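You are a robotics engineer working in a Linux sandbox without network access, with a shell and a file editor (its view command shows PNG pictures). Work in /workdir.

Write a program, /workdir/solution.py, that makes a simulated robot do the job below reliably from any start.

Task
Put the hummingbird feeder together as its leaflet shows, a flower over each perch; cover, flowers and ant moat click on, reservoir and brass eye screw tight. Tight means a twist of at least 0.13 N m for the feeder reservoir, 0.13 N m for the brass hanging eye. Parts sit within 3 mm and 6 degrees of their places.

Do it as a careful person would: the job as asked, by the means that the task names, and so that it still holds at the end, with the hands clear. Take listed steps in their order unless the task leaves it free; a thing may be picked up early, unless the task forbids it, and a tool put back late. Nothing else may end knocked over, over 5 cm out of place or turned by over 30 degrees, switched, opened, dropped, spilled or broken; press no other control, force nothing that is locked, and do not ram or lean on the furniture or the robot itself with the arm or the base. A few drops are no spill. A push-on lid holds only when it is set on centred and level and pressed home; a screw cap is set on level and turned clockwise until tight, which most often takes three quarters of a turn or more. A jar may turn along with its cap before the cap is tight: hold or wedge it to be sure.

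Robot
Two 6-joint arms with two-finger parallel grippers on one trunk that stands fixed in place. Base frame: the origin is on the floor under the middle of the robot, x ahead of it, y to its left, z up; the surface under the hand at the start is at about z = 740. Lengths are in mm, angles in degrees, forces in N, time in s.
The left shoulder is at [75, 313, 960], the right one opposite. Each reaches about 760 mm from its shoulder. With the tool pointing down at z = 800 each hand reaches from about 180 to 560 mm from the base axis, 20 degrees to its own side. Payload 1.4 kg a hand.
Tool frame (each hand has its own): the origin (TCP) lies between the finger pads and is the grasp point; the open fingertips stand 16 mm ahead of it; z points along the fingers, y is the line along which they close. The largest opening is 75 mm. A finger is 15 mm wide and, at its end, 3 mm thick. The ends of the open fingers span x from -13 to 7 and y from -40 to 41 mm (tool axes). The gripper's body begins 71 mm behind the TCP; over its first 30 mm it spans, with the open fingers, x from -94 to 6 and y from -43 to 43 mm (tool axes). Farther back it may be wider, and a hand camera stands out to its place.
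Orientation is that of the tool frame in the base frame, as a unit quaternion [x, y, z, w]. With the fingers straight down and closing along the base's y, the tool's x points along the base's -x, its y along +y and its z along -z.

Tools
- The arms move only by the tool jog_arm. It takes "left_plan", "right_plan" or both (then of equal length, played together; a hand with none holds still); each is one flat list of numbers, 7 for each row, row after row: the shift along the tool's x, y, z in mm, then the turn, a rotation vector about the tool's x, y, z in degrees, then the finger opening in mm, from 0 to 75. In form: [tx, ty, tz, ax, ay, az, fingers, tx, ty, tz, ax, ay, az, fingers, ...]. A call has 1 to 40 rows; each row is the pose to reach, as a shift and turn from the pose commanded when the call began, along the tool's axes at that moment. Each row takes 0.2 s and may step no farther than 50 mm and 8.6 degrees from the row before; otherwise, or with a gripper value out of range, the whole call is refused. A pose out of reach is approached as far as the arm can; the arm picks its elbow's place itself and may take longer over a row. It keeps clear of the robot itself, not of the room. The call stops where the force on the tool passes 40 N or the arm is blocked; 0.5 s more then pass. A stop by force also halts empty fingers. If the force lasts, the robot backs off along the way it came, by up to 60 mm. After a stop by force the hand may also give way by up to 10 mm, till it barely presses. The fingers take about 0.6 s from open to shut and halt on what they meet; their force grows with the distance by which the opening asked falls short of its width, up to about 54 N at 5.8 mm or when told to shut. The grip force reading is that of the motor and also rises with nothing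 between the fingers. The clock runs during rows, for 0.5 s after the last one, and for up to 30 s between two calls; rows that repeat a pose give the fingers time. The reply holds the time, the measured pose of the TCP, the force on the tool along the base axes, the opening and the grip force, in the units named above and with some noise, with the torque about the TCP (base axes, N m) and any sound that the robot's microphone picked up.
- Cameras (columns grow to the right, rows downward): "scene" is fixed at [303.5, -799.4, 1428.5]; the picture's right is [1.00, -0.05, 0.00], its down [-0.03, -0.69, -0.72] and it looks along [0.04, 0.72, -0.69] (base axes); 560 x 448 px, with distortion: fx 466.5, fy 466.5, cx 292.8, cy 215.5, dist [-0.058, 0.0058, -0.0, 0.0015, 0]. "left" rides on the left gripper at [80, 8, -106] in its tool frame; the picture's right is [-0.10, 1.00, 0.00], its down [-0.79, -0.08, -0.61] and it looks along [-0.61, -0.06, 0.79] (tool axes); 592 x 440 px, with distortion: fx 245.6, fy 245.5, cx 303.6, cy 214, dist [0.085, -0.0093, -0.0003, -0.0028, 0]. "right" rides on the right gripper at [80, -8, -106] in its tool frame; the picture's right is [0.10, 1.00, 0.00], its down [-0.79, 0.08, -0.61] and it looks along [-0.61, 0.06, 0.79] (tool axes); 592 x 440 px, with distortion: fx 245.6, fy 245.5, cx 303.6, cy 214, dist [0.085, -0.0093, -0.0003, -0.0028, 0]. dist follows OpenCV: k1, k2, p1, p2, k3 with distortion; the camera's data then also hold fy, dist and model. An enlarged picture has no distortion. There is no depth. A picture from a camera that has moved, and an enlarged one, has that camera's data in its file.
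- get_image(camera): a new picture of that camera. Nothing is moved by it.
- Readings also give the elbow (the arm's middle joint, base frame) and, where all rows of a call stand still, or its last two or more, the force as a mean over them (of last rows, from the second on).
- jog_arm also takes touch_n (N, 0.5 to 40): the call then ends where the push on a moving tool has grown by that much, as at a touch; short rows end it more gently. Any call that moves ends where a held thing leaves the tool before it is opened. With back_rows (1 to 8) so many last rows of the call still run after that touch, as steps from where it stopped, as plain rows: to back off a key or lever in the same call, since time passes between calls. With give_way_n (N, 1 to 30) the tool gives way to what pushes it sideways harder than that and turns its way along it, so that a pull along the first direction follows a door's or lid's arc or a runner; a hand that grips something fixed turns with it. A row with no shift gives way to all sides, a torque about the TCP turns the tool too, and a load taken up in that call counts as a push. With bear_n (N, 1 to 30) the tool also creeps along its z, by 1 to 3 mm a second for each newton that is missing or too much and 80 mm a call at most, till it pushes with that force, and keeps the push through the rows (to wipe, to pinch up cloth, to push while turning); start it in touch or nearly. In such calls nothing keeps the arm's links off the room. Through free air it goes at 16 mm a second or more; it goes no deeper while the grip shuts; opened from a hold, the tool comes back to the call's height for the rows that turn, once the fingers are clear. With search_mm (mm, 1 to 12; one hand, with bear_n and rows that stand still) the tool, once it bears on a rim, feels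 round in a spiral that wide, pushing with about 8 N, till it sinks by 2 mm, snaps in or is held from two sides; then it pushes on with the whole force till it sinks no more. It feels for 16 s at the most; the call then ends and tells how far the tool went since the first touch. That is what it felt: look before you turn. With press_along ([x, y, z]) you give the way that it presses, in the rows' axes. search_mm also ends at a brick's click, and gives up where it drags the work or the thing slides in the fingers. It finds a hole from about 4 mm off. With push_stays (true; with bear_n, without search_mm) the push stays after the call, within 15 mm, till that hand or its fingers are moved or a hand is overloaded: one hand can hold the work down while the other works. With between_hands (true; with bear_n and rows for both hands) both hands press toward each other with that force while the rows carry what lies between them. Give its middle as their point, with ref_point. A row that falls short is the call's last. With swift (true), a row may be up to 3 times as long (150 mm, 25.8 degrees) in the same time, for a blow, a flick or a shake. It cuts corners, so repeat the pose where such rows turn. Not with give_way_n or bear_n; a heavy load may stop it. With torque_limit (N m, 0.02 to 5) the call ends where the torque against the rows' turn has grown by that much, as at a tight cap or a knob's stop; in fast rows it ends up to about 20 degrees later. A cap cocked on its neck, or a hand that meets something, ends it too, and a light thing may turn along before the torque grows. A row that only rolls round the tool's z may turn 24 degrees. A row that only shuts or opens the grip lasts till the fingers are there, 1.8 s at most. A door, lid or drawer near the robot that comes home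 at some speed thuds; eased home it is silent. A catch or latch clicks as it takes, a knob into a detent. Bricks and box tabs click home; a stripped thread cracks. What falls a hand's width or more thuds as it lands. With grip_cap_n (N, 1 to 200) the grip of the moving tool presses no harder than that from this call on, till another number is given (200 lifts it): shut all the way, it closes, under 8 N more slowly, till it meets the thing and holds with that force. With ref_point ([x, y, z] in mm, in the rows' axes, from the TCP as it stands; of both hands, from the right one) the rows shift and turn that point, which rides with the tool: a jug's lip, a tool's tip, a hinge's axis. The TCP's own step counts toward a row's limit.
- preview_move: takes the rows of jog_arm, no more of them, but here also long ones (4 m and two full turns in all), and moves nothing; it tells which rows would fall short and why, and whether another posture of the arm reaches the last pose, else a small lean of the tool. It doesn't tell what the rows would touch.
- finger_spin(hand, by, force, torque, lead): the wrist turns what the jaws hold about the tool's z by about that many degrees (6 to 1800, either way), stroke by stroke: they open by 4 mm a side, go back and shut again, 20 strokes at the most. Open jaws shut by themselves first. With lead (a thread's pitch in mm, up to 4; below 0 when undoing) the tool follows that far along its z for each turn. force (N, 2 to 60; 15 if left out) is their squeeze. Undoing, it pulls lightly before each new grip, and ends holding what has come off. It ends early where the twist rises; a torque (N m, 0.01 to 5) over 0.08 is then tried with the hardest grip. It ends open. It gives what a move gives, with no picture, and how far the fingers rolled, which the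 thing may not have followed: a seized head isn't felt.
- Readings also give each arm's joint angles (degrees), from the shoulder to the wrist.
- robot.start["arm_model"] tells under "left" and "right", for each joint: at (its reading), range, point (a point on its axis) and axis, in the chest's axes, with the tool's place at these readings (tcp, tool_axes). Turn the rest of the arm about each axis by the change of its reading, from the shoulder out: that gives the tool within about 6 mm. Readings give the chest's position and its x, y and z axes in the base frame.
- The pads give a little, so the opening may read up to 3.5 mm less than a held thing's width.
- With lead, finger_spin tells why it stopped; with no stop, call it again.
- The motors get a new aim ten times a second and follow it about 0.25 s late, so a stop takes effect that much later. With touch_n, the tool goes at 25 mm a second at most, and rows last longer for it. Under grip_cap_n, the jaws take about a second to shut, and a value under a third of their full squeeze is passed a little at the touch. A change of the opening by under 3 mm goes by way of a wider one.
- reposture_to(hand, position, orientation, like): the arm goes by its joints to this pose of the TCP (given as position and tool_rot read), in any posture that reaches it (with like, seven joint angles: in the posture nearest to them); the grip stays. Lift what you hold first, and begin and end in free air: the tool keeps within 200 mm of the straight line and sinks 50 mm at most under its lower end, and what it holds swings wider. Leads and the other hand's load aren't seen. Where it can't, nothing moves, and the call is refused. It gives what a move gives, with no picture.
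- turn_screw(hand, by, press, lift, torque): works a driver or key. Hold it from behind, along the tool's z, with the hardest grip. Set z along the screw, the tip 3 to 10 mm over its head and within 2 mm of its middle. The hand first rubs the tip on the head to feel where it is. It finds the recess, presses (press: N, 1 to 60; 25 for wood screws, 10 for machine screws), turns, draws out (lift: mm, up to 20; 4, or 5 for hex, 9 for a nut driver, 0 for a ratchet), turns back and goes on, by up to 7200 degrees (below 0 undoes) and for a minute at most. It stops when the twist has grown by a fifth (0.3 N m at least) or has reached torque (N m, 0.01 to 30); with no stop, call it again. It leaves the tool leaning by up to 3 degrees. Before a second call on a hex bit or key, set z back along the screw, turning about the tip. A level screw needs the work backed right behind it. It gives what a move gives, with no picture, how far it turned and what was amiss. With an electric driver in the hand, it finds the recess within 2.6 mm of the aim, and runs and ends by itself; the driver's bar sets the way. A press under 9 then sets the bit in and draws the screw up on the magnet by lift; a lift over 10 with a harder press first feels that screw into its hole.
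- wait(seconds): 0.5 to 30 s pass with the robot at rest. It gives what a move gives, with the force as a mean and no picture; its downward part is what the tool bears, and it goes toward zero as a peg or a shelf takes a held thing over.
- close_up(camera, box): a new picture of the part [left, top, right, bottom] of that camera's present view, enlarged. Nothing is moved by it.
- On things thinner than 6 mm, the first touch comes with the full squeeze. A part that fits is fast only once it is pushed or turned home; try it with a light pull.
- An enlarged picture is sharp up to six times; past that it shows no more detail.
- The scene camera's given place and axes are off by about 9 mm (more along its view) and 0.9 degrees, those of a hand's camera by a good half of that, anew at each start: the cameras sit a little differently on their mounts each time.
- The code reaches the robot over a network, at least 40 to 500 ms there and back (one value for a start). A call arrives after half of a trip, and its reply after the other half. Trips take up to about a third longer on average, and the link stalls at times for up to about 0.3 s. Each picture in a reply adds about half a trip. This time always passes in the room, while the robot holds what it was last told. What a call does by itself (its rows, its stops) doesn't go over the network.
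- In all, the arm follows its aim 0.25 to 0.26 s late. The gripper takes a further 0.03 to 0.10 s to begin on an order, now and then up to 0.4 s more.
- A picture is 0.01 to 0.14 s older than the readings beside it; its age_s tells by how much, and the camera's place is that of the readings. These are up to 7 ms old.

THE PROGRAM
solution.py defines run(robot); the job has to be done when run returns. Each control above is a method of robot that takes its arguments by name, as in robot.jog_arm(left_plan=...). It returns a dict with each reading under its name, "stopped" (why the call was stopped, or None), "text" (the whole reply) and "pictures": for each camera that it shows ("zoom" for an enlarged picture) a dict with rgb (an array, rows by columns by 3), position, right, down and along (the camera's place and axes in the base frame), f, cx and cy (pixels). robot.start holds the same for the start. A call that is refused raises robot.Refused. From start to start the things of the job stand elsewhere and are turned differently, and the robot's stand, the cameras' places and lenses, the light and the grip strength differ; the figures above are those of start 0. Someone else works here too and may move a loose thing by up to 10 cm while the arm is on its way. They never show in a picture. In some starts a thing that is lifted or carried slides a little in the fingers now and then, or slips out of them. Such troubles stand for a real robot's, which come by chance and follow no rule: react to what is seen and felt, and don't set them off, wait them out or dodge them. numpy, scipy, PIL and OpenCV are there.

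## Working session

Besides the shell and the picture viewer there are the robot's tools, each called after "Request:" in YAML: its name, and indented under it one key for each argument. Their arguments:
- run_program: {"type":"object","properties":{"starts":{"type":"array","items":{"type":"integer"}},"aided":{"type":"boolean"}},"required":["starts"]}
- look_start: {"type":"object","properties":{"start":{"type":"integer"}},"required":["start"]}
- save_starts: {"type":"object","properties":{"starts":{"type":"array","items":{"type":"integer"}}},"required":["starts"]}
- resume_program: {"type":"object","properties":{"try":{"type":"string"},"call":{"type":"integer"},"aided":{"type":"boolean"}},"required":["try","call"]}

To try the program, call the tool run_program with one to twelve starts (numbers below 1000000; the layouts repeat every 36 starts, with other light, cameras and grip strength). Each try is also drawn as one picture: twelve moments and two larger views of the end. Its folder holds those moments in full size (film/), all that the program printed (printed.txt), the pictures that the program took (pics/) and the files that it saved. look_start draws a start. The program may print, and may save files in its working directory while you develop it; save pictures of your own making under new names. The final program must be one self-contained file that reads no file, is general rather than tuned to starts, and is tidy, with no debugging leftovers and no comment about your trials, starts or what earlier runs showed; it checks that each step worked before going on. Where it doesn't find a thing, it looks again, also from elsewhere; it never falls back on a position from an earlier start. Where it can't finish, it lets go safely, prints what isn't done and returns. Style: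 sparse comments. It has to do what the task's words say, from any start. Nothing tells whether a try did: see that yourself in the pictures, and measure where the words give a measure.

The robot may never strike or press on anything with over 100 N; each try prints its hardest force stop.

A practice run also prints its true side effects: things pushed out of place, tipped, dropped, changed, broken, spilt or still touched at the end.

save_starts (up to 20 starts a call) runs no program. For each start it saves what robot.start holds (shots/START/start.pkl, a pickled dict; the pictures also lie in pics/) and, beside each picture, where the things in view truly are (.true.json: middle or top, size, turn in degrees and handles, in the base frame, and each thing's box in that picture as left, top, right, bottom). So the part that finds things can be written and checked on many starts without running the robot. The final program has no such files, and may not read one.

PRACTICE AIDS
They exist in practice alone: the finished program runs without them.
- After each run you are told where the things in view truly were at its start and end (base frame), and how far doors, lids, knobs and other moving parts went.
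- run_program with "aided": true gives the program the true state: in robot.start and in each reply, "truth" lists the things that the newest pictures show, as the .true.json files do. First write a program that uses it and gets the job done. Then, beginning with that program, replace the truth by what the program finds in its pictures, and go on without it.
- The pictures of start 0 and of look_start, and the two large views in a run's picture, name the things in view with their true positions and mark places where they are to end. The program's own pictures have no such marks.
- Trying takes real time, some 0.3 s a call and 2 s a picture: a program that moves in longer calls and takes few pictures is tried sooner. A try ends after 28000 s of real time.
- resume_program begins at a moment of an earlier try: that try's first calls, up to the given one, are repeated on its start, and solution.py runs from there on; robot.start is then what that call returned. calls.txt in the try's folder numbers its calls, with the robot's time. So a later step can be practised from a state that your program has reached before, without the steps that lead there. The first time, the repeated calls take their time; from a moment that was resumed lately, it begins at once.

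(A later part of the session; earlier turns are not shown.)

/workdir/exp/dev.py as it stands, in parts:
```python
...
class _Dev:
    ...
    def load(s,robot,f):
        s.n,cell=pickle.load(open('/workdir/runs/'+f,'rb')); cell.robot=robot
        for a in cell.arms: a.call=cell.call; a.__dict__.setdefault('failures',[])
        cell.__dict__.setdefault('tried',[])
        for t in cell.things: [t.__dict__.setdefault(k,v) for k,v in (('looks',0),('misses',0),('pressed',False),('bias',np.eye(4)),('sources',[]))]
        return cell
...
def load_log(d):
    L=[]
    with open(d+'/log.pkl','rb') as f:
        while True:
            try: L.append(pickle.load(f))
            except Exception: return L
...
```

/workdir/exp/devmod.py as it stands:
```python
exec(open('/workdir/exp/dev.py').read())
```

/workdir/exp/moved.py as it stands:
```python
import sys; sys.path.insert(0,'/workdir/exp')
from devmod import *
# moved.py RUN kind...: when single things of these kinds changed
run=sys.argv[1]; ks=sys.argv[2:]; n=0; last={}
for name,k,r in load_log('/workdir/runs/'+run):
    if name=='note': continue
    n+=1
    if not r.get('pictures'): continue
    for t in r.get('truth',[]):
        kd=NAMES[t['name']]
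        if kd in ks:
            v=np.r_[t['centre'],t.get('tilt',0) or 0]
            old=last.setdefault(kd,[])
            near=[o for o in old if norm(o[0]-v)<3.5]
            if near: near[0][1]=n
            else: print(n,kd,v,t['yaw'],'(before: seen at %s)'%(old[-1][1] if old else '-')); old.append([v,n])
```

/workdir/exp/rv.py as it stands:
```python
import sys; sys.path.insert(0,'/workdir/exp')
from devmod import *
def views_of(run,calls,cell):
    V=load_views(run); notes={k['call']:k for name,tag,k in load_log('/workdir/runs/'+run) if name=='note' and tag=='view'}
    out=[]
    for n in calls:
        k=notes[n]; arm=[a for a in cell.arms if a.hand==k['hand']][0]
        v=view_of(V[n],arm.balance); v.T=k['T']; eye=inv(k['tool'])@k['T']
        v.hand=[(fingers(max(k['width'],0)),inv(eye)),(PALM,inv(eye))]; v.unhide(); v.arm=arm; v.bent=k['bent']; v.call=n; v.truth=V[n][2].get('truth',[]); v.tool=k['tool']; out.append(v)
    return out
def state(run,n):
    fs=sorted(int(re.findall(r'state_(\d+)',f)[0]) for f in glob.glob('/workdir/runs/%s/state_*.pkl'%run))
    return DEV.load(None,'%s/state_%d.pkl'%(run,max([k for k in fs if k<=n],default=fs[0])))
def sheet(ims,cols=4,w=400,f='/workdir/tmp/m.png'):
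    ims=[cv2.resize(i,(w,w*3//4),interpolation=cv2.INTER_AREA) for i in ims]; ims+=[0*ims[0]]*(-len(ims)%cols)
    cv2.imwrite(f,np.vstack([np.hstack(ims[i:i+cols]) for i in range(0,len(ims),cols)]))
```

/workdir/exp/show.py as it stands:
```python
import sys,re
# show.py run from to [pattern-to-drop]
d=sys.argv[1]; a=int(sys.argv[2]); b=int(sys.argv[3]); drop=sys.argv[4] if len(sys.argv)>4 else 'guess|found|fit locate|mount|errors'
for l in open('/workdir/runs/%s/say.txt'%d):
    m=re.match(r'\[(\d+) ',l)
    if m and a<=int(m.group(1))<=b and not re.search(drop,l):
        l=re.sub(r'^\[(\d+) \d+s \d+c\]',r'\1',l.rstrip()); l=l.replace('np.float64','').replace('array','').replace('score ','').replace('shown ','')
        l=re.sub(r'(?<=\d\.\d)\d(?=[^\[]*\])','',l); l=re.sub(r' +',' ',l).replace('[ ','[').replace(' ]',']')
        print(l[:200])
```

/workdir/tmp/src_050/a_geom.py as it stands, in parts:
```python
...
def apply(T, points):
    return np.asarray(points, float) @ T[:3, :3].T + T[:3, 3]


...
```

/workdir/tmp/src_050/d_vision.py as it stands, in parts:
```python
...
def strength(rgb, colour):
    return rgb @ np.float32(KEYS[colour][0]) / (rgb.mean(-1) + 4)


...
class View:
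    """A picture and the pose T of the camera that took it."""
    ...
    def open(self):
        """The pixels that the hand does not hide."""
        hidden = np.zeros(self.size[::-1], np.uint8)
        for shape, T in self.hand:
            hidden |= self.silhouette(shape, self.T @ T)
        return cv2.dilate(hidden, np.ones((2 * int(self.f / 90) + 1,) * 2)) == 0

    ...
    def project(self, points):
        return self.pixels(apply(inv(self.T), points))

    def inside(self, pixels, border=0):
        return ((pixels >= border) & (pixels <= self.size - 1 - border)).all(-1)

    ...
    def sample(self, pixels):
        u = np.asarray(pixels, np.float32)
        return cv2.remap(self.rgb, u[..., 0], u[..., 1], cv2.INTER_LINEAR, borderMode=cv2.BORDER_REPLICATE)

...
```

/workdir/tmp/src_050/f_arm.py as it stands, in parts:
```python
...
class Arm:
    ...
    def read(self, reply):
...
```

Request:
run_program:
  starts: [58,72,85,109,110,111,112,115,117,118,127,126]
  aided: true

```text
start 58: the program ran to its end; ended at 1486 s after 1001 calls; force stops 0; side effects: none; picture: runs/050_start58/film.png
truly, at the start (base frame, mm): feeder base middle [417.0, 110.0, 754.0], turned 102.0 degrees; perch middle [599.0, 88.0, 747.0], turned -146.0 degrees; perch middle [465.0, -34.0, 751.0], turned -84.0 degrees; perch middle [608.0, -76.0, 747.0], turned 77.0 degrees; perch middle [286.0, -216.0, 747.0], turned 121.0 degrees; rubber gasket middle [562.0, 196.0, 743.0], turned 61.0 degrees; feeder cover middle [363.0, 295.0, 756.0], turned 97.0 degrees; feeder flower middle [349.0, -14.0, 750.0], turned 173.0 degrees; feeder flower middle [416.0, -383.0, 750.0], turned -83.0 degrees; feeder flower middle [313.0, -132.0, 750.0], turned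 58.0 degrees; feeder flower middle [575.0, -210.0, 750.0], turned 156.0 degrees; feeder reservoir middle [416.0, 552.0, 802.0], turned -88.0 degrees; ant moat middle [478.0, 433.0, 761.0], turned 41.0 degrees; brass hanging eye middle [634.0, 485.0, 761.0], turned -163.0 degrees; bottle stand middle [535.0, 300.0, 748.0], turned -90.0 degrees; drying board middle [445.0, -185.0, 749.0], turned -90.0 degrees
truly, at the end (base frame, mm): feeder base middle [424.0, 110.0, 754.0], turned 74.0 degrees; perch middle [343.0, 134.0, 757.0], turned 164.0 degrees; perch middle [400.0, 28.0, 757.0], turned -106.0 degrees; perch middle [448.0, 191.0, 757.0], turned 74.0 degrees; perch middle [506.0, 86.0, 757.0], turned -16.0 degrees; rubber gasket middle [424.0, 110.0, 778.0], turned 45.0 degrees; feeder cover middle [424.0, 110.0, 778.0], turned -108.0 degrees; feeder flower middle [385.0, 123.0, 775.0], turned 111.0 degrees; feeder flower middle [463.0, 97.0, 775.0], turned -29.0 degrees; feeder flower middle [437.0, 149.0, 775.0], turned 102.0 degrees; feeder flower middle [411.0, 71.0, 775.0], turned -138.0 degrees; feeder reservoir middle [424.0, 110.0, 843.0], turned 164.0 degrees; ant moat middle [424.0, 110.0, 917.0], turned -31.0 degrees; brass hanging eye middle [424.0, 110.0, 951.0], turned 117.0 degrees; bottle stand middle [535.0, 300.0, 748.0], turned -90.0 degrees; drying board middle [445.0, -185.0, 749.0], turned -90.0 degrees
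The feeder is assembled.
end 1001 calls 1486 s, cpu 74

start 72: the program ran to its end; ended at 1281 s after 1189 calls; force stops 0; side effects: none; picture: runs/050_start72/film.png
truly, at the start (base frame, mm): feeder base middle [455.0, 12.0, 754.0], turned -98.0 degrees; perch middle [417.0, -461.0, 747.0], turned -153.0 degrees; perch middle [553.0, -342.0, 751.0], turned -111.0 degrees; perch middle [298.0, -255.0, 747.0], turned -45.0 degrees; perch middle [314.0, -77.0, 747.0], turned 137.0 degrees; rubber gasket middle [425.0, 442.0, 743.0], turned 1.0 degrees; feeder cover middle [389.0, 254.0, 756.0], turned -96.0 degrees; feeder flower middle [561.0, 170.0, 750.0], turned -179.0 degrees; feeder flower middle [319.0, 38.0, 750.0], turned -5.0 degrees; feeder flower middle [286.0, -321.0, 750.0], turned 4.0 degrees; feeder flower middle [330.0, -395.0, 750.0], turned 65.0 degrees; feeder reservoir middle [623.0, 357.0, 802.0], turned 103.0 degrees; ant moat middle [308.0, 459.0, 761.0], turned -8.0 degrees; brass hanging eye middle [726.0, 315.0, 761.0], turned 99.0 degrees; drying board middle [455.0, -259.0, 749.0], turned -89.0 degrees; bottle stand middle [535.0, 250.0, 748.0], turned -90.0 degrees
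truly, at the end (base frame, mm): feeder base middle [324.0, 97.0, 754.0], turned 42.0 degrees; perch middle [267.0, 161.0, 757.0], turned 132.0 degrees; perch middle [260.0, 41.0, 757.0], turned -138.0 degrees; perch middle [380.0, 34.0, 757.0], turned -48.0 degrees; perch middle [387.0, 154.0, 757.0], turned 42.0 degrees; rubber gasket middle [323.0, 97.0, 778.0], turned 56.0 degrees; feeder cover middle [324.0, 97.0, 778.0], turned -48.0 degrees; feeder flower middle [296.0, 128.0, 775.0], turned 142.0 degrees; feeder flower middle [293.0, 70.0, 775.0], turned -29.0 degrees; feeder flower middle [351.0, 67.0, 775.0], turned -58.0 degrees; feeder flower middle [354.0, 125.0, 775.0], turned 92.0 degrees; feeder reservoir middle [324.0, 97.0, 843.0], turned -3.0 degrees; ant moat middle [324.0, 97.0, 917.0], turned -141.0 degrees; brass hanging eye middle [324.0, 97.0, 951.0], turned 36.0 degrees; drying board middle [455.0, -259.0, 749.0], turned -89.0 degrees; bottle stand middle [535.0, 250.0, 748.0], turned -90.0 degrees
Starting over from a new look: the base is not where it was
The feeder is assembled.
end 1189 calls 1281 s, cpu 74

start 85: the program ran to its end; ended at 1953 s after 1348 calls; force stops 0; side effects: none; picture: runs/050_start85/film.png
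truly, at the start (base frame, mm): feeder base middle [515.0, 50.0, 754.0], turned -90.0 degrees; perch middle [388.0, 27.0, 747.0], turned -36.0 degrees; perch middle [456.0, -423.0, 747.0], turned -177.0 degrees; perch middle [661.0, -211.0, 747.0], turned 22.0 degrees; perch middle [704.0, -343.0, 747.0], turned 21.0 degrees; rubber gasket middle [641.0, 155.0, 743.0], turned 89.0 degrees; feeder cover middle [440.0, 345.0, 756.0], turned 174.0 degrees; feeder flower middle [381.0, -159.0, 750.0], turned -137.0 degrees; feeder flower middle [645.0, -45.0, 750.0], turned 163.0 degrees; feeder flower middle [351.0, -287.0, 750.0], turned -83.0 degrees; feeder flower middle [337.0, -376.0, 750.0], turned -92.0 degrees; feeder reservoir middle [381.0, 122.0, 802.0], turned 164.0 degrees; ant moat middle [559.0, 429.0, 761.0], turned -1.0 degrees; brass hanging eye middle [632.0, 17.0, 761.0], turned -166.0 degrees; bottle stand middle [585.0, 250.0, 748.0], turned -90.0 degrees; drying board middle [495.0, -235.0, 749.0], turned -90.0 degrees
truly, at the end (base frame, mm): feeder base middle [384.0, 74.0, 754.0], turned -160.0 degrees; perch middle [464.0, 103.0, 757.0], turned 19.0 degrees; perch middle [413.0, -6.0, 757.0], turned -70.0 degrees; perch middle [304.0, 45.0, 757.0], turned -160.0 degrees; perch middle [355.0, 153.0, 758.0], turned 109.0 degrees; rubber gasket middle [384.0, 73.0, 778.0], turned 49.0 degrees; feeder cover middle [384.0, 74.0, 778.0], turned 19.0 degrees; feeder flower middle [345.0, 60.0, 775.0], turned -111.0 degrees; feeder flower middle [398.0, 35.0, 775.0], turned -3.0 degrees; feeder flower middle [371.0, 112.0, 775.0], turned 100.0 degrees; feeder flower middle [423.0, 87.0, 775.0], turned -11.0 degrees; feeder reservoir middle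 [384.0, 74.0, 843.0], turned -66.0 degrees; ant moat middle [384.0, 74.0, 917.0], turned -93.0 degrees; brass hanging eye middle [384.0, 74.0, 951.0], turned -152.0 degrees; drying board middle [495.0, -235.0, 749.0], turned -90.0 degrees
Starting over from a new look: the perch slipped out of the fingers
Starting over from a new look: the perch could not be taken
The feeder is assembled.
end 1348 calls 1953 s, cpu 127

start 109: the program ran to its end; ended at 1468 s after 1223 calls; force stops 0; side effects: none; picture: runs/050_start109/film.png
truly, at the start (base frame, mm): feeder base middle [575.0, -79.0, 754.0], turned -108.0 degrees; perch middle [366.0, -132.0, 747.0], turned -74.0 degrees; perch middle [669.0, -287.0, 747.0], turned -78.0 degrees; perch middle [607.0, -492.0, 747.0], turned 176.0 degrees; perch middle [350.0, -349.0, 747.0], turned -86.0 degrees; rubber gasket middle [462.0, 286.0, 743.0], turned -6.0 degrees; feeder cover middle [389.0, 63.0, 756.0], turned -10.0 degrees; feeder flower middle [351.0, -242.0, 750.0], turned 179.0 degrees; feeder flower middle [680.0, -388.0, 750.0], turned 72.0 degrees; feeder flower middle [536.0, -221.0, 750.0], turned -170.0 degrees; feeder flower middle [455.0, -577.0, 750.0], turned 39.0 degrees; feeder reservoir middle [690.0, 157.0, 802.0], turned -132.0 degrees; ant moat middle [573.0, 239.0, 761.0], turned 84.0 degrees; brass hanging eye middle [529.0, 299.0, 761.0], turned 37.0 degrees; drying board middle [495.0, -385.0, 749.0], turned -90.0 degrees
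truly, at the end (base frame, mm): feeder base middle [398.0, 121.0, 754.0], turned -134.0 degrees; perch middle [337.0, 180.0, 757.0], turned 136.0 degrees; perch middle [459.0, 61.0, 757.0], turned -45.0 degrees; perch middle [339.0, 60.0, 757.0], turned -134.0 degrees; perch middle [458.0, 181.0, 757.0], turned 45.0 degrees; rubber gasket middle [398.0, 120.0, 778.0], turned -76.0 degrees; feeder cover middle [398.0, 121.0, 778.0], turned -44.0 degrees; feeder flower middle [369.0, 149.0, 775.0], turned 167.0 degrees; feeder flower middle [428.0, 92.0, 775.0], turned 127.0 degrees; feeder flower middle [370.0, 91.0, 775.0], turned -64.0 degrees; feeder flower middle [427.0, 150.0, 775.0], turned 156.0 degrees; feeder reservoir middle [398.0, 121.0, 843.0], turned 119.0 degrees; ant moat middle [398.0, 121.0, 917.0], turned -120.0 degrees; brass hanging eye middle [398.0, 121.0, 951.0], turned 7.0 degrees; drying board middle [495.0, -385.0, 749.0], turned -90.0 degrees
Starting over from a new look: the base is not where it was
The feeder is assembled.
end 1223 calls 1468 s, cpu 83

start 110: the program ran to its end; ended at 1530 s after 1352 calls; force stops 0; side effects: none; picture: runs/050_start110/film.png
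truly, at the start (base frame, mm): feeder base middle [399.0, -27.0, 754.0], turned 66.0 degrees; perch middle [565.0, -408.0, 747.0], turned -91.0 degrees; perch middle [552.0, -41.0, 747.0], turned 116.0 degrees; perch middle [542.0, -276.0, 747.0], turned 133.0 degrees; perch middle [579.0, -129.0, 747.0], turned -7.0 degrees; rubber gasket middle [309.0, 425.0, 743.0], turned 139.0 degrees; feeder cover middle [317.0, 239.0, 756.0], turned 83.0 degrees; feeder flower middle [557.0, -173.0, 750.0], turned -1.0 degrees; feeder flower middle [242.0, -329.0, 750.0], turned -103.0 degrees; feeder flower middle [255.0, -271.0, 750.0], turned -109.0 degrees; feeder flower middle [283.0, -448.0, 750.0], turned 124.0 degrees; feeder reservoir middle [477.0, 274.0, 802.0], turned 94.0 degrees; ant moat middle [554.0, 328.0, 761.0], turned 96.0 degrees; brass hanging eye middle [260.0, 338.0, 761.0], turned -144.0 degrees; drying board middle [395.0, -285.0, 749.0], turned -90.0 degrees; bottle stand middle [485.0, 200.0, 748.0], turned -90.0 degrees
truly, at the end (base frame, mm): feeder base middle [312.0, -9.0, 754.0], turned -28.0 degrees; perch middle [352.0, 66.0, 757.0], turned 62.0 degrees; perch middle [387.0, -49.0, 757.0], turned -29.0 degrees; perch middle [237.0, 30.0, 757.0], turned 152.0 degrees; perch middle [273.0, -84.0, 757.0], turned -118.0 degrees; rubber gasket middle [313.0, -8.0, 778.0], turned -25.0 degrees; feeder cover middle [312.0, -9.0, 778.0], turned -26.0 degrees; feeder flower middle [276.0, 9.0, 775.0], turned -56.0 degrees; feeder flower middle [349.0, -27.0, 775.0], turned 164.0 degrees; feeder flower middle [294.0, -46.0, 775.0], turned 154.0 degrees; feeder flower middle [330.0, 28.0, 775.0], turned 14.0 degrees; feeder reservoir middle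 [312.0, -9.0, 843.0], turned -33.0 degrees; ant moat middle [312.0, -9.0, 917.0], turned 33.0 degrees; brass hanging eye middle [312.0, -9.0, 951.0], turned -154.0 degrees; drying board middle [395.0, -285.0, 749.0], turned -90.0 degrees; bottle stand middle [485.0, 200.0, 748.0], turned -90.0 degrees
Starting over from a new look: the perch did not find its hole
Starting over from a new look: the left arm fell short
The feeder is assembled.
end 1352 calls 1530 s, cpu 79

start 111: the program ran to its end; ended at 1370 s after 1001 calls; force stops 0; side effects: none; picture: runs/050_start111/film.png
truly, at the start (base frame, mm): feeder base middle [402.0, 4.0, 754.0], turned -120.0 degrees; perch middle [246.0, 23.0, 747.0], turned 1.0 degrees; perch middle [235.0, -75.0, 747.0], turned -80.0 degrees; perch middle [247.0, -290.0, 751.0], turned -172.0 degrees; perch middle [512.0, -430.0, 747.0], turned 101.0 degrees; rubber gasket middle [653.0, 221.0, 743.0], turned -62.0 degrees; feeder cover middle [333.0, 204.0, 756.0], turned 99.0 degrees; feeder flower middle [419.0, -201.0, 749.0], turned -138.0 degrees; feeder flower middle [543.0, -77.0, 750.0], turned -2.0 degrees; feeder flower middle [568.0, -238.0, 750.0], turned 104.0 degrees; feeder flower middle [564.0, -173.0, 750.0], turned -141.0 degrees; feeder reservoir middle [277.0, 333.0, 802.0], turned 69.0 degrees; ant moat middle [558.0, 365.0, 761.0], turned -109.0 degrees; brass hanging eye middle [435.0, 438.0, 761.0], turned -20.0 degrees; drying board middle [354.0, -311.0, 749.0], turned -78.0 degrees; bottle stand middle [485.0, 200.0, 748.0], turned -90.0 degrees
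truly, at the end (base frame, mm): feeder base middle [297.0, 37.0, 754.0], turned -164.0 degrees; perch middle [379.0, 58.0, 758.0], turned 11.0 degrees; perch middle [215.0, 14.0, 757.0], turned -164.0 degrees; perch middle [319.0, -45.0, 757.0], turned -75.0 degrees; perch middle [275.0, 119.0, 757.0], turned 106.0 degrees; rubber gasket middle [296.0, 38.0, 778.0], turned 165.0 degrees; feeder cover middle [297.0, 37.0, 778.0], turned 16.0 degrees; feeder flower middle [337.0, 48.0, 775.0], turned 26.0 degrees; feeder flower middle [308.0, -3.0, 775.0], turned 136.0 degrees; feeder flower middle [286.0, 76.0, 775.0], turned 76.0 degrees; feeder flower middle [258.0, 26.0, 775.0], turned 166.0 degrees; feeder reservoir middle [297.0, 37.0, 843.0], turned 16.0 degrees; ant moat middle [297.0, 37.0, 917.0], turned -169.0 degrees; brass hanging eye middle [297.0, 37.0, 951.0], turned -178.0 degrees; drying board middle [354.0, -311.0, 749.0], turned -78.0 degrees; bottle stand middle [485.0, 200.0, 748.0], turned -90.0 degrees
The feeder is assembled.
end 1001 calls 1370 s, cpu 74

start 112: the program ran to its end; ended at 1108 s after 1001 calls; force stops 0; side effects: none; picture: runs/050_start112/film.png
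truly, at the start (base frame, mm): feeder base middle [537.0, -82.0, 754.0], turned 21.0 degrees; perch middle [578.0, -235.0, 754.0], turned 115.0 degrees; perch middle [375.0, -99.0, 747.0], turned -63.0 degrees; perch middle [598.0, -465.0, 747.0], turned -144.0 degrees; perch middle [351.0, -205.0, 747.0], turned -93.0 degrees; rubber gasket middle [492.0, 71.0, 743.0], turned 172.0 degrees; feeder cover middle [421.0, 184.0, 756.0], turned -101.0 degrees; feeder flower middle [352.0, -502.0, 750.0], turned 6.0 degrees; feeder flower middle [405.0, -421.0, 749.0], turned -4.0 degrees; feeder flower middle [456.0, -525.0, 750.0], turned -70.0 degrees; feeder flower middle [640.0, -231.0, 750.0], turned 69.0 degrees; feeder reservoir middle [477.0, 420.0, 802.0], turned 54.0 degrees; ant moat middle [553.0, 308.0, 761.0], turned -50.0 degrees; brass hanging eye middle [653.0, 108.0, 761.0], turned -125.0 degrees; drying board middle [495.0, -335.0, 749.0], turned -90.0 degrees
truly, at the end (base frame, mm): feeder base middle [381.0, 196.0, 754.0], turned 30.0 degrees; perch middle [308.0, 153.0, 757.0], turned -150.0 degrees; perch middle [338.0, 269.0, 757.0], turned 120.0 degrees; perch middle [454.0, 239.0, 757.0], turned 30.0 degrees; perch middle [424.0, 123.0, 757.0], turned -60.0 degrees; rubber gasket middle [381.0, 196.0, 778.0], turned -5.0 degrees; feeder cover middle [381.0, 196.0, 778.0], turned -148.0 degrees; feeder flower middle [346.0, 174.0, 775.0], turned 3.0 degrees; feeder flower middle [403.0, 161.0, 775.0], turned -68.0 degrees; feeder flower middle [359.0, 231.0, 775.0], turned 173.0 degrees; feeder flower middle [415.0, 218.0, 775.0], turned 82.0 degrees; feeder reservoir middle [477.0, 420.0, 802.0], turned 54.0 degrees; ant moat middle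 [553.0, 308.0, 761.0], turned -50.0 degrees; brass hanging eye middle [653.0, 108.0, 761.0], turned -125.0 degrees; drying board middle [495.0, -335.0, 749.0], turned -90.0 degrees
Starting over from a new look: the flower is not where it was
Starting over from a new look: no loose reservoir is in sight
Starting over from a new look: no loose reservoir is in sight
Starting over from a new look: no loose reservoir is in sight
Starting over from a new look: no loose reservoir is in sight
Starting over from a new look: no loose reservoir is in sight
Starting over from a new look: no loose reservoir is in sight
Starting over from a new look: no loose reservoir is in sight
Starting over from a new look: no loose reservoir is in sight
Starting over from a new look: no loose reservoir is in sight
Not done: reservoir, moat, eye
end 1001 calls 1108 s, cpu 100

start 115: the program ran to its end; ended at 1366 s after 1180 calls; force stops 0; side effects: none; picture: runs/050_start115/film.png
truly, at the start (base frame, mm): feeder base middle [488.0, -39.0, 754.0], turned 168.0 degrees; perch middle [483.0, -171.0, 747.0], turned 122.0 degrees; perch middle [333.0, -74.0, 747.0], turned 34.0 degrees; perch middle [308.0, -216.0, 747.0], turned -63.0 degrees; perch middle [298.0, -435.0, 747.0], turned 127.0 degrees; rubber gasket middle [291.0, -11.0, 743.0], turned 139.0 degrees; feeder cover middle [285.0, 142.0, 756.0], turned -37.0 degrees; feeder flower middle [232.0, -52.0, 750.0], turned -39.0 degrees; feeder flower middle [386.0, -171.0, 750.0], turned -113.0 degrees; feeder flower middle [553.0, -167.0, 750.0], turned 3.0 degrees; feeder flower middle [580.0, -385.0, 749.0], turned 86.0 degrees; feeder reservoir middle [304.0, 337.0, 802.0], turned 31.0 degrees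; ant moat middle [412.0, 383.0, 761.0], turned -37.0 degrees; brass hanging eye middle [423.0, 297.0, 761.0], turned 143.0 degrees; bottle stand middle [485.0, 150.0, 748.0], turned -90.0 degrees; drying board middle [488.0, -348.0, 749.0], turned -102.0 degrees
truly, at the end (base frame, mm): feeder base middle [334.0, 126.0, 754.0], turned 96.0 degrees; perch middle [250.0, 118.0, 757.0], turned -174.0 degrees; perch middle [342.0, 41.0, 757.0], turned -84.0 degrees; perch middle [419.0, 133.0, 757.0], turned 5.0 degrees; perch middle [326.0, 210.0, 757.0], turned 96.0 degrees; rubber gasket middle [333.0, 126.0, 778.0], turned 125.0 degrees; feeder cover middle [334.0, 126.0, 778.0], turned -87.0 degrees; feeder flower middle [293.0, 123.0, 775.0], turned -106.0 degrees; feeder flower middle [337.0, 85.0, 775.0], turned 62.0 degrees; feeder flower middle [332.0, 167.0, 775.0], turned -137.0 degrees; feeder flower middle [375.0, 128.0, 775.0], turned -47.0 degrees; feeder reservoir middle [334.0, 126.0, 843.0], turned -97.0 degrees; ant moat middle [334.0, 126.0, 917.0], turned -98.0 degrees; brass hanging eye middle [334.0, 126.0, 951.0], turned 10.0 degrees; drying board middle [488.0, -348.0, 749.0], turned -102.0 degrees
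Starting over from a new look: the perch did not find its hole
The feeder is assembled.
end 1180 calls 1366 s, cpu 75

start 117: the program ran to its end; ended at 1566 s after 1344 calls; force stops 1, the hardest at 40 N; side effects: none; picture: runs/050_start117/film.png
truly, at the start (base frame, mm): feeder base middle [487.0, -64.0, 754.0], turned 32.0 degrees; perch middle [268.0, -168.0, 747.0], turned -81.0 degrees; perch middle [531.0, -361.0, 747.0], turned 19.0 degrees; perch middle [254.0, -292.0, 747.0], turned -139.0 degrees; perch middle [295.0, -450.0, 751.0], turned 73.0 degrees; rubber gasket middle [458.0, 344.0, 743.0], turned 156.0 degrees; feeder cover middle [338.0, 158.0, 756.0], turned 151.0 degrees; feeder flower middle [324.0, -52.0, 750.0], turned -72.0 degrees; feeder flower middle [315.0, 26.0, 750.0], turned 30.0 degrees; feeder flower middle [240.0, -489.0, 750.0], turned -46.0 degrees; feeder flower middle [263.0, -57.0, 750.0], turned 97.0 degrees; feeder reservoir middle [454.0, 314.0, 802.0], turned 15.0 degrees; ant moat middle [648.0, 308.0, 761.0], turned 35.0 degrees; brass hanging eye middle [272.0, 276.0, 761.0], turned 63.0 degrees; drying board middle [395.0, -335.0, 749.0], turned -90.0 degrees; bottle stand middle [485.0, 150.0, 748.0], turned -90.0 degrees
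truly, at the end (base frame, mm): feeder base middle [303.0, 74.0, 754.0], turned -103.0 degrees; perch middle [323.0, 157.0, 758.0], turned 74.0 degrees; perch middle [220.0, 94.0, 758.0], turned 165.0 degrees; perch middle [385.0, 55.0, 758.0], turned -15.0 degrees; perch middle [283.0, -8.0, 757.0], turned -104.0 degrees; rubber gasket middle [302.0, 75.0, 778.0], turned 82.0 degrees; feeder cover middle [303.0, 74.0, 778.0], turned -14.0 degrees; feeder flower middle [293.0, 34.0, 775.0], turned -54.0 degrees; feeder flower middle [263.0, 84.0, 775.0], turned 57.0 degrees; feeder flower middle [312.0, 114.0, 775.0], turned 127.0 degrees; feeder flower middle [342.0, 65.0, 775.0], turned -64.0 degrees; feeder reservoir middle [303.0, 74.0, 843.0], turned -114.0 degrees; ant moat middle [303.0, 74.0, 917.0], turned -15.0 degrees; brass hanging eye middle [303.0, 74.0, 951.0], turned -73.0 degrees; drying board middle [395.0, -335.0, 749.0], turned -90.0 degrees
Starting over from a new look: the perch did not find its hole
Starting over from a new look: stopped in row 2 (right hand): the force on the tool passed its limit at 40 N (the readings are from after the stop); the commanded pose is now the measured one
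The feeder is assembled.
end 1344 calls 1566 s, cpu 109

start 118: the program ran to its end; ended at 1216 s after 1123 calls; force stops 1, the hardest at 40 N; side effects: none; picture: runs/050_start118/film.png
truly, at the start (base frame, mm): feeder base middle [357.0, -62.0, 754.0], turned 29.0 degrees; perch middle [341.0, -381.0, 747.0], turned 104.0 degrees; perch middle [311.0, -289.0, 747.0], turned -128.0 degrees; perch middle [492.0, -519.0, 751.0], turned 169.0 degrees; perch middle [244.0, -348.0, 747.0], turned -174.0 degrees; rubber gasket middle [479.0, 332.0, 743.0], turned -58.0 degrees; feeder cover middle [328.0, 152.0, 756.0], turned -76.0 degrees; feeder flower middle [523.0, 5.0, 750.0], turned -129.0 degrees; feeder flower middle [247.0, -286.0, 750.0], turned -167.0 degrees; feeder flower middle [536.0, -71.0, 750.0], turned -159.0 degrees; feeder flower middle [428.0, -451.0, 757.0], turned -100.0 degrees; feeder reservoir middle [308.0, 302.0, 802.0], turned 42.0 degrees; ant moat middle [600.0, 249.0, 761.0], turned -33.0 degrees; brass hanging eye middle [508.0, 68.0, 761.0], turned -33.0 degrees; drying board middle [488.0, -367.0, 749.0], turned -100.0 degrees; bottle stand middle [485.0, 150.0, 748.0], turned -90.0 degrees
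truly, at the end (base frame, mm): feeder base middle [318.0, 8.0, 754.0], turned 18.0 degrees; perch middle [292.0, 89.0, 757.0], turned 108.0 degrees; perch middle [237.0, -18.0, 757.0], turned -162.0 degrees; perch middle [399.0, 33.0, 757.0], turned 18.0 degrees; perch middle [343.0, -73.0, 757.0], turned -72.0 degrees; rubber gasket middle [317.0, 7.0, 778.0], turned -145.0 degrees; feeder cover middle [318.0, 8.0, 778.0], turned -72.0 degrees; feeder flower middle [329.0, -32.0, 777.0], turned 137.0 degrees; feeder flower middle [305.0, 47.0, 775.0], turned -1.0 degrees; feeder flower middle [279.0, -5.0, 775.0], turned -52.0 degrees; feeder flower middle [357.0, 20.0, 775.0], turned -32.0 degrees; feeder reservoir middle [318.0, 8.0, 843.0], turned -113.0 degrees; ant moat middle [318.0, 8.0, 917.0], turned -97.0 degrees; brass hanging eye middle [318.0, 8.0, 951.0], turned -70.0 degrees; drying board middle [488.0, -344.0, 749.0], turned -98.0 degrees
Starting over from a new look: the reservoir is not seen in the fingers
Starting over from a new look: stopped in row 4 (left hand): the force on the tool passed its limit at 40 N (the readings are from after the stop); the commanded pose is now the measured one
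The feeder is assembled.
end 1123 calls 1216 s, cpu 79

start 127: the program ran to its end; ended at 2674 s after 2279 calls; force stops 1, the hardest at 40 N; side effects: none; picture: runs/050_start127/film.png
truly, at the start (base frame, mm): feeder base middle [445.0, 52.0, 754.0], turned 89.0 degrees; perch middle [428.0, -98.0, 754.0], turned 23.0 degrees; perch middle [589.0, 13.0, 747.0], turned -167.0 degrees; perch middle [594.0, -297.0, 754.0], turned -143.0 degrees; perch middle [433.0, -455.0, 747.0], turned -90.0 degrees; rubber gasket middle [449.0, 474.0, 743.0], turned -15.0 degrees; feeder cover middle [362.0, 252.0, 756.0], turned 164.0 degrees; feeder flower middle [616.0, -40.0, 750.0], turned 169.0 degrees; feeder flower middle [374.0, -154.0, 750.0], turned 105.0 degrees; feeder flower middle [641.0, -383.0, 750.0], turned -158.0 degrees; feeder flower middle [304.0, -103.0, 750.0], turned 117.0 degrees; feeder reservoir middle [487.0, 375.0, 802.0], turned -93.0 degrees; ant moat middle [552.0, 494.0, 761.0], turned 36.0 degrees; brass hanging eye middle [337.0, 361.0, 761.0], turned 0.0 degrees; drying board middle [507.0, -196.0, 749.0], turned -90.0 degrees; bottle stand middle [535.0, 250.0, 748.0], turned -90.0 degrees
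truly, at the end (base frame, mm): feeder base middle [369.0, 36.0, 754.0], turned 41.0 degrees; perch middle [425.0, -28.0, 757.0], turned -49.0 degrees; perch middle [313.0, 100.0, 757.0], turned 131.0 degrees; perch middle [305.0, -20.0, 757.0], turned -140.0 degrees; perch middle [433.0, 92.0, 757.0], turned 41.0 degrees; rubber gasket middle [370.0, 36.0, 778.0], turned -94.0 degrees; feeder cover middle [369.0, 36.0, 778.0], turned 41.0 degrees; feeder flower middle [396.0, 5.0, 775.0], turned 101.0 degrees; feeder flower middle [342.0, 67.0, 776.0], turned -39.0 degrees; feeder flower middle [400.0, 63.0, 775.0], turned -108.0 degrees; feeder flower middle [338.0, 9.0, 775.0], turned 91.0 degrees; feeder reservoir middle [369.0, 36.0, 843.0], turned -6.0 degrees; ant moat middle [369.0, 36.0, 917.0], turned -52.0 degrees; brass hanging eye middle [369.0, 36.0, 951.0], turned -160.0 degrees; bottle stand middle [535.0, 250.0, 748.0], turned -90.0 degrees; drying board middle [511.0, -201.0, 749.0], turned -91.0 degrees
Starting over from a new look: the perch did not find its hole
Starting over from a new look: the perch did not find its hole
Starting over from a new look: the perch did not find its hole
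Starting over from a new look: the perch did not find its hole
Starting over from a new look: the perch did not find its hole
Starting over from a new look: the right arm fell short
Starting over from a new look: the perch did not find its hole
The feeder is assembled.
end 2279 calls 2674 s, cpu 170

start 126: the program ran to its end; ended at 1135 s after 1012 calls; force stops 0; side effects: none; picture: runs/050_start126/film.png
truly, at the start (base frame, mm): feeder base middle [392.0, 95.0, 754.0], turned -87.0 degrees; perch middle [510.0, -114.0, 747.0], turned 163.0 degrees; perch middle [232.0, -163.0, 747.0], turned 57.0 degrees; perch middle [268.0, 7.0, 747.0], turned 55.0 degrees; perch middle [450.0, -394.0, 747.0], turned -159.0 degrees; rubber gasket middle [198.0, 101.0, 743.0], turned -37.0 degrees; feeder cover middle [248.0, 348.0, 756.0], turned -144.0 degrees; feeder flower middle [555.0, 36.0, 750.0], turned 62.0 degrees; feeder flower middle [528.0, -354.0, 750.0], turned -103.0 degrees; feeder flower middle [525.0, -50.0, 750.0], turned -69.0 degrees; feeder flower middle [189.0, -256.0, 750.0], turned -8.0 degrees; feeder reservoir middle [420.0, 397.0, 802.0], turned 148.0 degrees; ant moat middle [337.0, 544.0, 761.0], turned -102.0 degrees; brass hanging eye middle [508.0, 419.0, 761.0], turned 109.0 degrees; bottle stand middle [435.0, 300.0, 748.0], turned -90.0 degrees; drying board middle [345.0, -185.0, 749.0], turned -90.0 degrees
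truly, at the end (base frame, mm): feeder base middle [386.0, 80.0, 754.0], turned -109.0 degrees; perch middle [359.0, 0.0, 757.0], turned -109.0 degrees; perch middle [306.0, 108.0, 757.0], turned 161.0 degrees; perch middle [466.0, 52.0, 757.0], turned -20.0 degrees; perch middle [413.0, 161.0, 757.0], turned 71.0 degrees; rubber gasket middle [385.0, 80.0, 778.0], turned 105.0 degrees; feeder cover middle [386.0, 80.0, 778.0], turned 161.0 degrees; feeder flower middle [400.0, 119.0, 775.0], turned 20.0 degrees; feeder flower middle [425.0, 67.0, 775.0], turned -129.0 degrees; feeder flower middle [372.0, 42.0, 775.0], turned -60.0 degrees; feeder flower middle [347.0, 94.0, 775.0], turned 50.0 degrees; feeder reservoir middle [386.0, 80.0, 843.0], turned 72.0 degrees; ant moat middle [386.0, 80.0, 917.0], turned 90.0 degrees; brass hanging eye middle [386.0, 80.0, 951.0], turned 31.0 degrees; bottle stand middle [435.0, 300.0, 748.0], turned -90.0 degrees; drying board middle [345.0, -185.0, 749.0], turned -90.0 degrees
Starting over from a new look: the moat is not seen in the fingers
The feeder is assembled.
end 1011 calls 1135 s, cpu 64
```

```bash
cd /workdir; grep -h "found reservoir" runs/050_start112/say.txt | sed 's/np.float64//g; s/array//g' | tr -s ' ' | cut -c1-150 | head -5; grep -E "HEARD|pressed|TROUBLE|=====" runs/050_start118/say.txt | sed -E 's/^\[([0-9]+)[^]]*\]/\1/' | tr -s ' ' | cut -c1-110 | tr '\n' ';'; echo; python3 exp/moved.py 050_start118 flower | awk '$5+0>770 && $5+0<781' | cut -c1-70;  cat > tmp/t8.py <<'E'
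exec(open('/workdir/exp/rv.py').read())
run='050_start112'
L=[(name,k,r) for name,k,r in load_log('/workdir/runs/'+run) if name!='note']
gi=[i+1 for i,(name,k,r) in enumerate(L) if name=='get_image' and k['camera']=='left'][-10:]
c=state(run,2000); ims=[]
for v in views_of(run,gi,c):
    px=v.project(np.array([[477,420,802.]]))[0]
    if v.inside(px[None])[0]:
        x,y=np.clip(px.astype(int)-(100,75),0,v.size-(200,150)); sl=np.s_[y:y+150,x:x+200]
        s=strength(v.rgb,'clear')
        ims+= [np.uint8(np.clip(v.rgb[...,::-1],0,255))[sl], (cv2.applyColorMap(np.uint8(np.clip((s+.1)/.3*255,0,255)),cv2.COLORMAP_JET)*~v.glare[...,None])[sl]]
print(c.arms[0].balance,c.arms[1].balance); sheet(ims[:12],4,380)
E
python3 tmp/t8.py
```

```text
[45 40s 2c] found reservoir []
[77 78s 10c] found reservoir []
[431 470s 28c] found reservoir []
[436 475s 35c] found reservoir []
[720 792s 49c] found reservoir []
77 ===== cover;112 HEARD snap;149 ===== perch;198 ===== perch;263 ===== perch;318 ===== perch;490 ===== flower;553 HEARD snap;553 pressed flower [-5.81 -5.32 2.92 -1.01 1.14 -0.1 ] [-1. 0.5 11.2] 1;555 ===== flower;593 HEARD snap;600 ===== flower;638 HEARD snap;645 ===== flower;686 HEARD snap;693 ===== gasket;730 ===== reservoir;749 TROUBLE the reservoir is not seen in the fingers enter:106 < fit_part:170 < step:386 < assemble:425;755 TROUBLE stopped in row 4 (left hand): the force on the tool passed its limit at 40 N (the readings are fro;809 ===== reservoir;932 ===== moat;964 HEARD snap;971 ===== eye;1087 HEARD pop;1105 HEARD snap;1105 pressed cover [-0.27 1.77 1.8 0.02 0.21 0.15] [1.2 0.6 3.7] 1;
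535 flower [352. -24. 777.   1.] 167.0 (before: seen at 518)
558 flower [352. -22. 776.   9.] 166.0 (before: seen at 546)
599 flower [295. -23. 775.   1.] -23.0 (before: seen at 581)
644 flower [295.  37. 776.   3.] 28.0 (before: seen at 629)
692 flower [355. -19. 776.   7.] 166.0 (before: seen at 674)
692 flower [298. -20. 775.   0.] -23.0 (before: seen at 692)
692 flower [354.  39. 775.   1.] -3.0 (before: seen at 692)
729 flower [353. -16. 776.   7.] 166.0 (before: seen at 716)
729 flower [294.  41. 776.   3.] 28.0 (before: seen at 729)
729 flower [296. -17. 775.   0.] -23.0 (before: seen at 729)
729 flower [352.  42. 775.   1.] -3.0 (before: seen at 729)
880 flower [350. -19. 776.   7.] 164.0 (before: seen at 871)
893 flower [342. -28. 776.   6.] 151.0 (before: seen at 884)
893 flower [300.  42. 776.   3.] 12.0 (before: seen at 893)
893 flower [287. -14. 775.   0.] -39.0 (before: seen at 893)
893 flower [357.  28. 775.   1.] -18.0 (before: seen at 893)
905 flower [340. -32. 777.   6.] 149.0 (before: seen at 897)
905 flower [357.  24. 775.   1.] -21.0 (before: seen at 905)
915 flower [284. -17. 775.   0.] -41.0 (before: seen at 909)
930 flower [304.  43. 776.   2.] 5.0 (before: seen at 919)
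930 flower [283. -11. 775.   0.] -46.0 (before: seen at 930)
930 flower [359.  21. 775.   1.] -26.0 (before: seen at 930)
1024 flower [334. -32. 777.   5.] 142.0 (before: seen at 997)
1037 flower [280.  -9. 775.   0.] -48.0 (before: seen at 1037)
1065 flower [330. -31. 777.   4.] 140.0 (before: seen at 1055)
1065 flower [303.  47. 775.   2.] 1.0 (before: seen at 1065)
1078 flower [279.  -5. 775.   0.] -51.0 (before: seen at 1078)
[1.12 1.   0.97] [1.02 1.   0.95]
```

View /workdir/tmp/m.png

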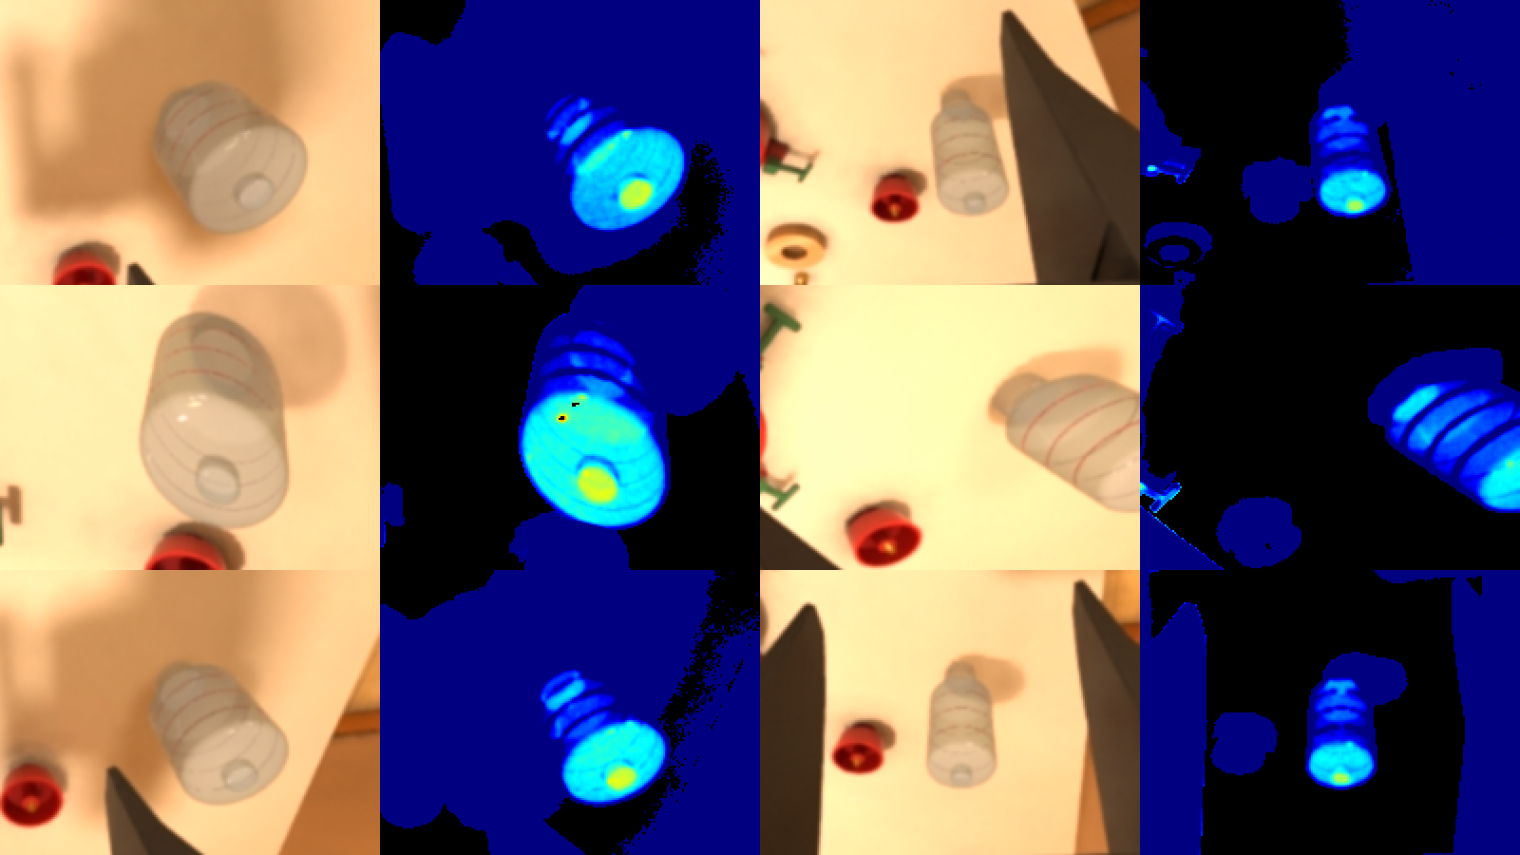

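```bash
cd /workdir; ls runs/050_start112/pics | head -4; cat > tmp/t8.py <<'E'
exec(open('/workdir/exp/rv.py').read())
import json
from PIL import Image
def pic(f):
    j=json.load(open(f[:-4]+'.json')); j['rgb']=np.array(Image.open(f).convert('RGB')); return j
rows=[]
for d in sorted(glob.glob('/workdir/runs/04[7-9]_*')+glob.glob('/workdir/runs/050_*')):
    try: c=state(d.split('/')[-1],0)
    except Exception as e: continue
    for a in c.arms:
        f=glob.glob(d+'/pics/000_%s.png'%a.hand)
        v=View(pic(f[0]))
        grid = np.array(list(itertools.product(range(330, 620, 10), range(-450, 450, 10), [TABLE])), float)
        px = v.project(grid[apply(inv(v.T), grid)[:, 2] > 20]); rgb = v.sample(px[v.inside(px)][None])[0]
        top=rgb[rgb[:,1]>=np.percentile(rgb[:,1],60)]
        un=rgb[rgb.max(1)<246]; un=un[un[:,1]>=np.percentile(un[:,1],75)]
        rows.append(((top.max(1)>246).mean(),d[-11:],a.hand[0],np.median(top,0).round(),(TABLE_COLOUR/np.median(top/top[:,1:2],0)).round(2),np.median(un,0).round(),(TABLE_COLOUR/np.median(un/un[:,1:2],0)).round(2)))
rows.sort(key=lambda r:-r[0])
for r in rows[:12]: print('%.2f'%r[0],*r[1:])
B=np.array([r[4] for r in rows if r[0]<.05]); print(len(rows),len(B),B.mean(0),B.std(0),B.min(0),B.max(0),np.corrcoef(B[:,0],B[:,2])[0,1])
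E
python3 tmp/t8.py; python3 exp/show.py 050_start118 505 560 'guess|found|mount|errors|route|fit (base|track|locate|cover)'
```

```text
000_left.json
000_left.png
000_right.json
000_right.png
508 at grasp [-0.8 -0.5 -0.4 -0.1 0.2 -0.2]
510 gripped 24.0 of 27.0
512 fit held flower 0.94 0.71 [-0.5 0.1 -0.8 -0.3 -0. -0.3]
515 fit held flower 0.89 0.72 [0.3 -0.0 -0.3 0.0 0.2 -0.0]
527 peck flower [0. 0.] rise -0.0 [1.6 1.7 4.7] [0.1 0.0 -0.6] [0.1 0.0 -2.0] [0.2 0.1 -2.3] [0.2 0.1 -2.5] [-0.4 -0.5 -6.0] F [0.2 0.5 6.2]
528 down [-0.0 -0.1 2.9 0.1 0.7 -0.3] [0. -0.1 5.9]
529 push 12 [-0.7 -0.5 -0.0 0.0 0.9 -0.3] [0.6 -0.3 11.3] 0
531 push 18 [-1.3 -0.8 -1.6 0.0 1.0 -0.3] [1.5 0.8 19.5] 0
533 push 25 [-3.6 -2.7 -4.0 -0.2 1.4 -0.3] [-0.4 0.2 24.2] 0
535 fit held flower 0.97 0.30 [0.2 -0.0 -0.6 -0.8 -0.1 -0.8]
536 home? True [0.2 -0.3 1.7 0.4 0.4 0.7]
542 shows flower 0.65 0.90
553 HEARD snap
553 pressed flower [-5.8 -5.3 2.9 -1.0 1.1 -0.1] [-1. 0.5 11.2] 1
555 ===== flower
558 plan flower [530. -75. 751.] tilt 0 cost 2.2 right lean 0 w 27 open 49 tool 0 > 0 d 8Traceback (most recent call last):
  File "/workdir/tmp/t8.py", line 12, in <module>
    v=View(pic(f[0]))
               ~^^^
IndexError: list index out of range
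```

```bash
cd /workdir; sed -i 's/^        v=View(pic(f\[0\]))/        if not f: continue\n        v=View(pic(f[0]))/' tmp/t8.py; python3 tmp/t8.py
```

```text
1.00 50_start112 l [255. 250. 191.] [1.12 1.   0.97] [200. 177. 134.] [1.   1.   0.98]
0.18 50_start112 r [242. 217. 169.] [1.02 1.   0.95] [242. 217. 170.] [1.03 1.   0.95]
0.15 049_start89 l [233. 197. 139.] [0.97 1.   1.05] [234. 198. 140.] [0.96 1.   1.05]
0.14 049_start85 r [234. 196. 145.] [0.96 1.   1.  ] [235. 198. 147.] [0.96 1.   1.  ]
0.14 050_start85 r [234. 196. 145.] [0.96 1.   1.  ] [235. 198. 147.] [0.96 1.   1.  ]
0.14 049_start87 r [237. 203. 148.] [0.98 1.   1.01] [240. 206. 152.] [0.98 1.   1.01]
0.11 049_start86 r [233. 224. 189.] [1.09 1.   0.88] [235. 227. 191.] [1.1  1.   0.88]
0.06 049_start29 l [236. 207. 153.] [1.01 1.   1.  ] [238. 209. 155.] [1.01 1.   1.  ]
0.04 049_start26 l [241. 215. 163.] [1.02 1.   0.98] [243. 217. 164.] [1.02 1.   0.98]
0.00 049_start85 l [226. 194. 148.] [0.98 1.   0.97] [229. 197. 151.] [0.98 1.   0.97]
0.00 050_start85 l [226. 194. 148.] [0.98 1.   0.97] [229. 197. 151.] [0.98 1.   0.97]
0.00 049_start72 l [231. 210. 158.] [1.04 1.   0.98] [237. 217. 164.] [1.04 1.   0.98]
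48 40 [1.   1.   0.99] [0.03 0.   0.03] [0.96 1.   0.9 ] [1.1  1.   1.05] -0.6424019169175249
```

```bash
cd /workdir; grep -E "TROUBLE|plan (perch|base)|=====|set down base" runs/050_start127/say.txt | sed -E 's/^\[([0-9]+)[^]]*\]/\1/; s/ enter:.*//; s/open [0-9.]+//' | tr -s ' ' | cut -c1-110 | head -42
```

```text
81 plan base [431. 59. 754.] tilt 0 cost 0.1 left lean 0 w 3.2 tool 0 > 0 d 6 
101 set down base [340. 50.] [-3.54 1.31 -0.91 0.18 0.36 -0.15] [-0.2 -0.4 1.7]
107 ===== cover
150 ===== perch
154 plan perch [417. -91. 755.] tilt 172 cost 42.4 right lean 30 w 8.1 tool 26 > 43 VIA [ 320. -232.] d 13 
163 plan perch [416. -92. 759.] tilt 176 cost 43.4 right lean 30 w 8.1 tool 30 > 43 VIA [ 306. -299.] d 13 
179 plan perch [423. -89. 755.] tilt 5 cost 2.8 right lean 0 w 14 tool 5 > 0 d 12 
219 ===== perch
223 plan perch [576. 20. 746.] tilt 23 cost 7.2 right lean -10 w 14 tool 33 > 10 d 15 
241 plan perch [574. 18. 746.] tilt 23 cost 9.2 left lean -10 w 14 tool 33 > 10 d 12 
350 TROUBLE the perch did not find its hole
399 ===== perch
403 plan perch [ 585. -293. 754.] tilt 2 cost 5.7 right lean -20 w 14 tool 18 > 20 d 15 
462 ===== perch
465 plan perch [ 426. -453. 748.] tilt 22 cost 3.3 right lean -10 w 14 tool 12 > 10 d 15 
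602 TROUBLE the perch did not find its hole
652 ===== perch
656 plan perch [ 291. -232. 746.] tilt 22 cost 8.6 right lean -10 w 14 tool 12 > 10 d 12 
713 ===== perch
717 plan perch [362. 260. 747.] tilt 22 cost 23.1 left lean 0 w 14 tool 22 > 23 VIA [ 297. -228.] d 12 
747 plan perch [ 291. -213. 747.] tilt 23 cost 9.4 right lean -10 w 14 tool 13 > 10 d 15 
879 TROUBLE the perch did not find its hole
929 ===== perch
933 plan perch [ 289. -219. 747.] tilt 22 cost 16.6 right lean -10 w 14 tool 12 > 10 d 15 
1079 TROUBLE the perch did not find its hole
1129 ===== perch
1133 plan perch [ 290. -219. 747.] tilt 22 cost 23.2 right lean -10 w 14 tool 12 > 10 d 15 
1274 TROUBLE the perch did not find its hole
1324 ===== perch
1328 plan perch [ 291. -217. 747.] tilt 22 cost 30.7 right lean -30 w 14 tool 8 > 30 d 15 
1439 TROUBLE the right arm fell short steer:140 < settle:200 <
1491 ===== perch
1495 plan perch [ 288. -217. 747.] tilt 22 cost 31.7 right lean -10 w 14 tool 12 > 10 d 12 
1629 TROUBLE the perch did not find its hole
1679 ===== perch
1683 plan perch [ 290. -218. 747.] tilt 22 cost 6.3 right lean 0 w 14 tool 22 > 0 d 15 
1739 ===== flower
1779 ===== flower
1825 ===== flower
1886 ===== flower
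1925 ===== gasket
1960 ===== reservoir
```

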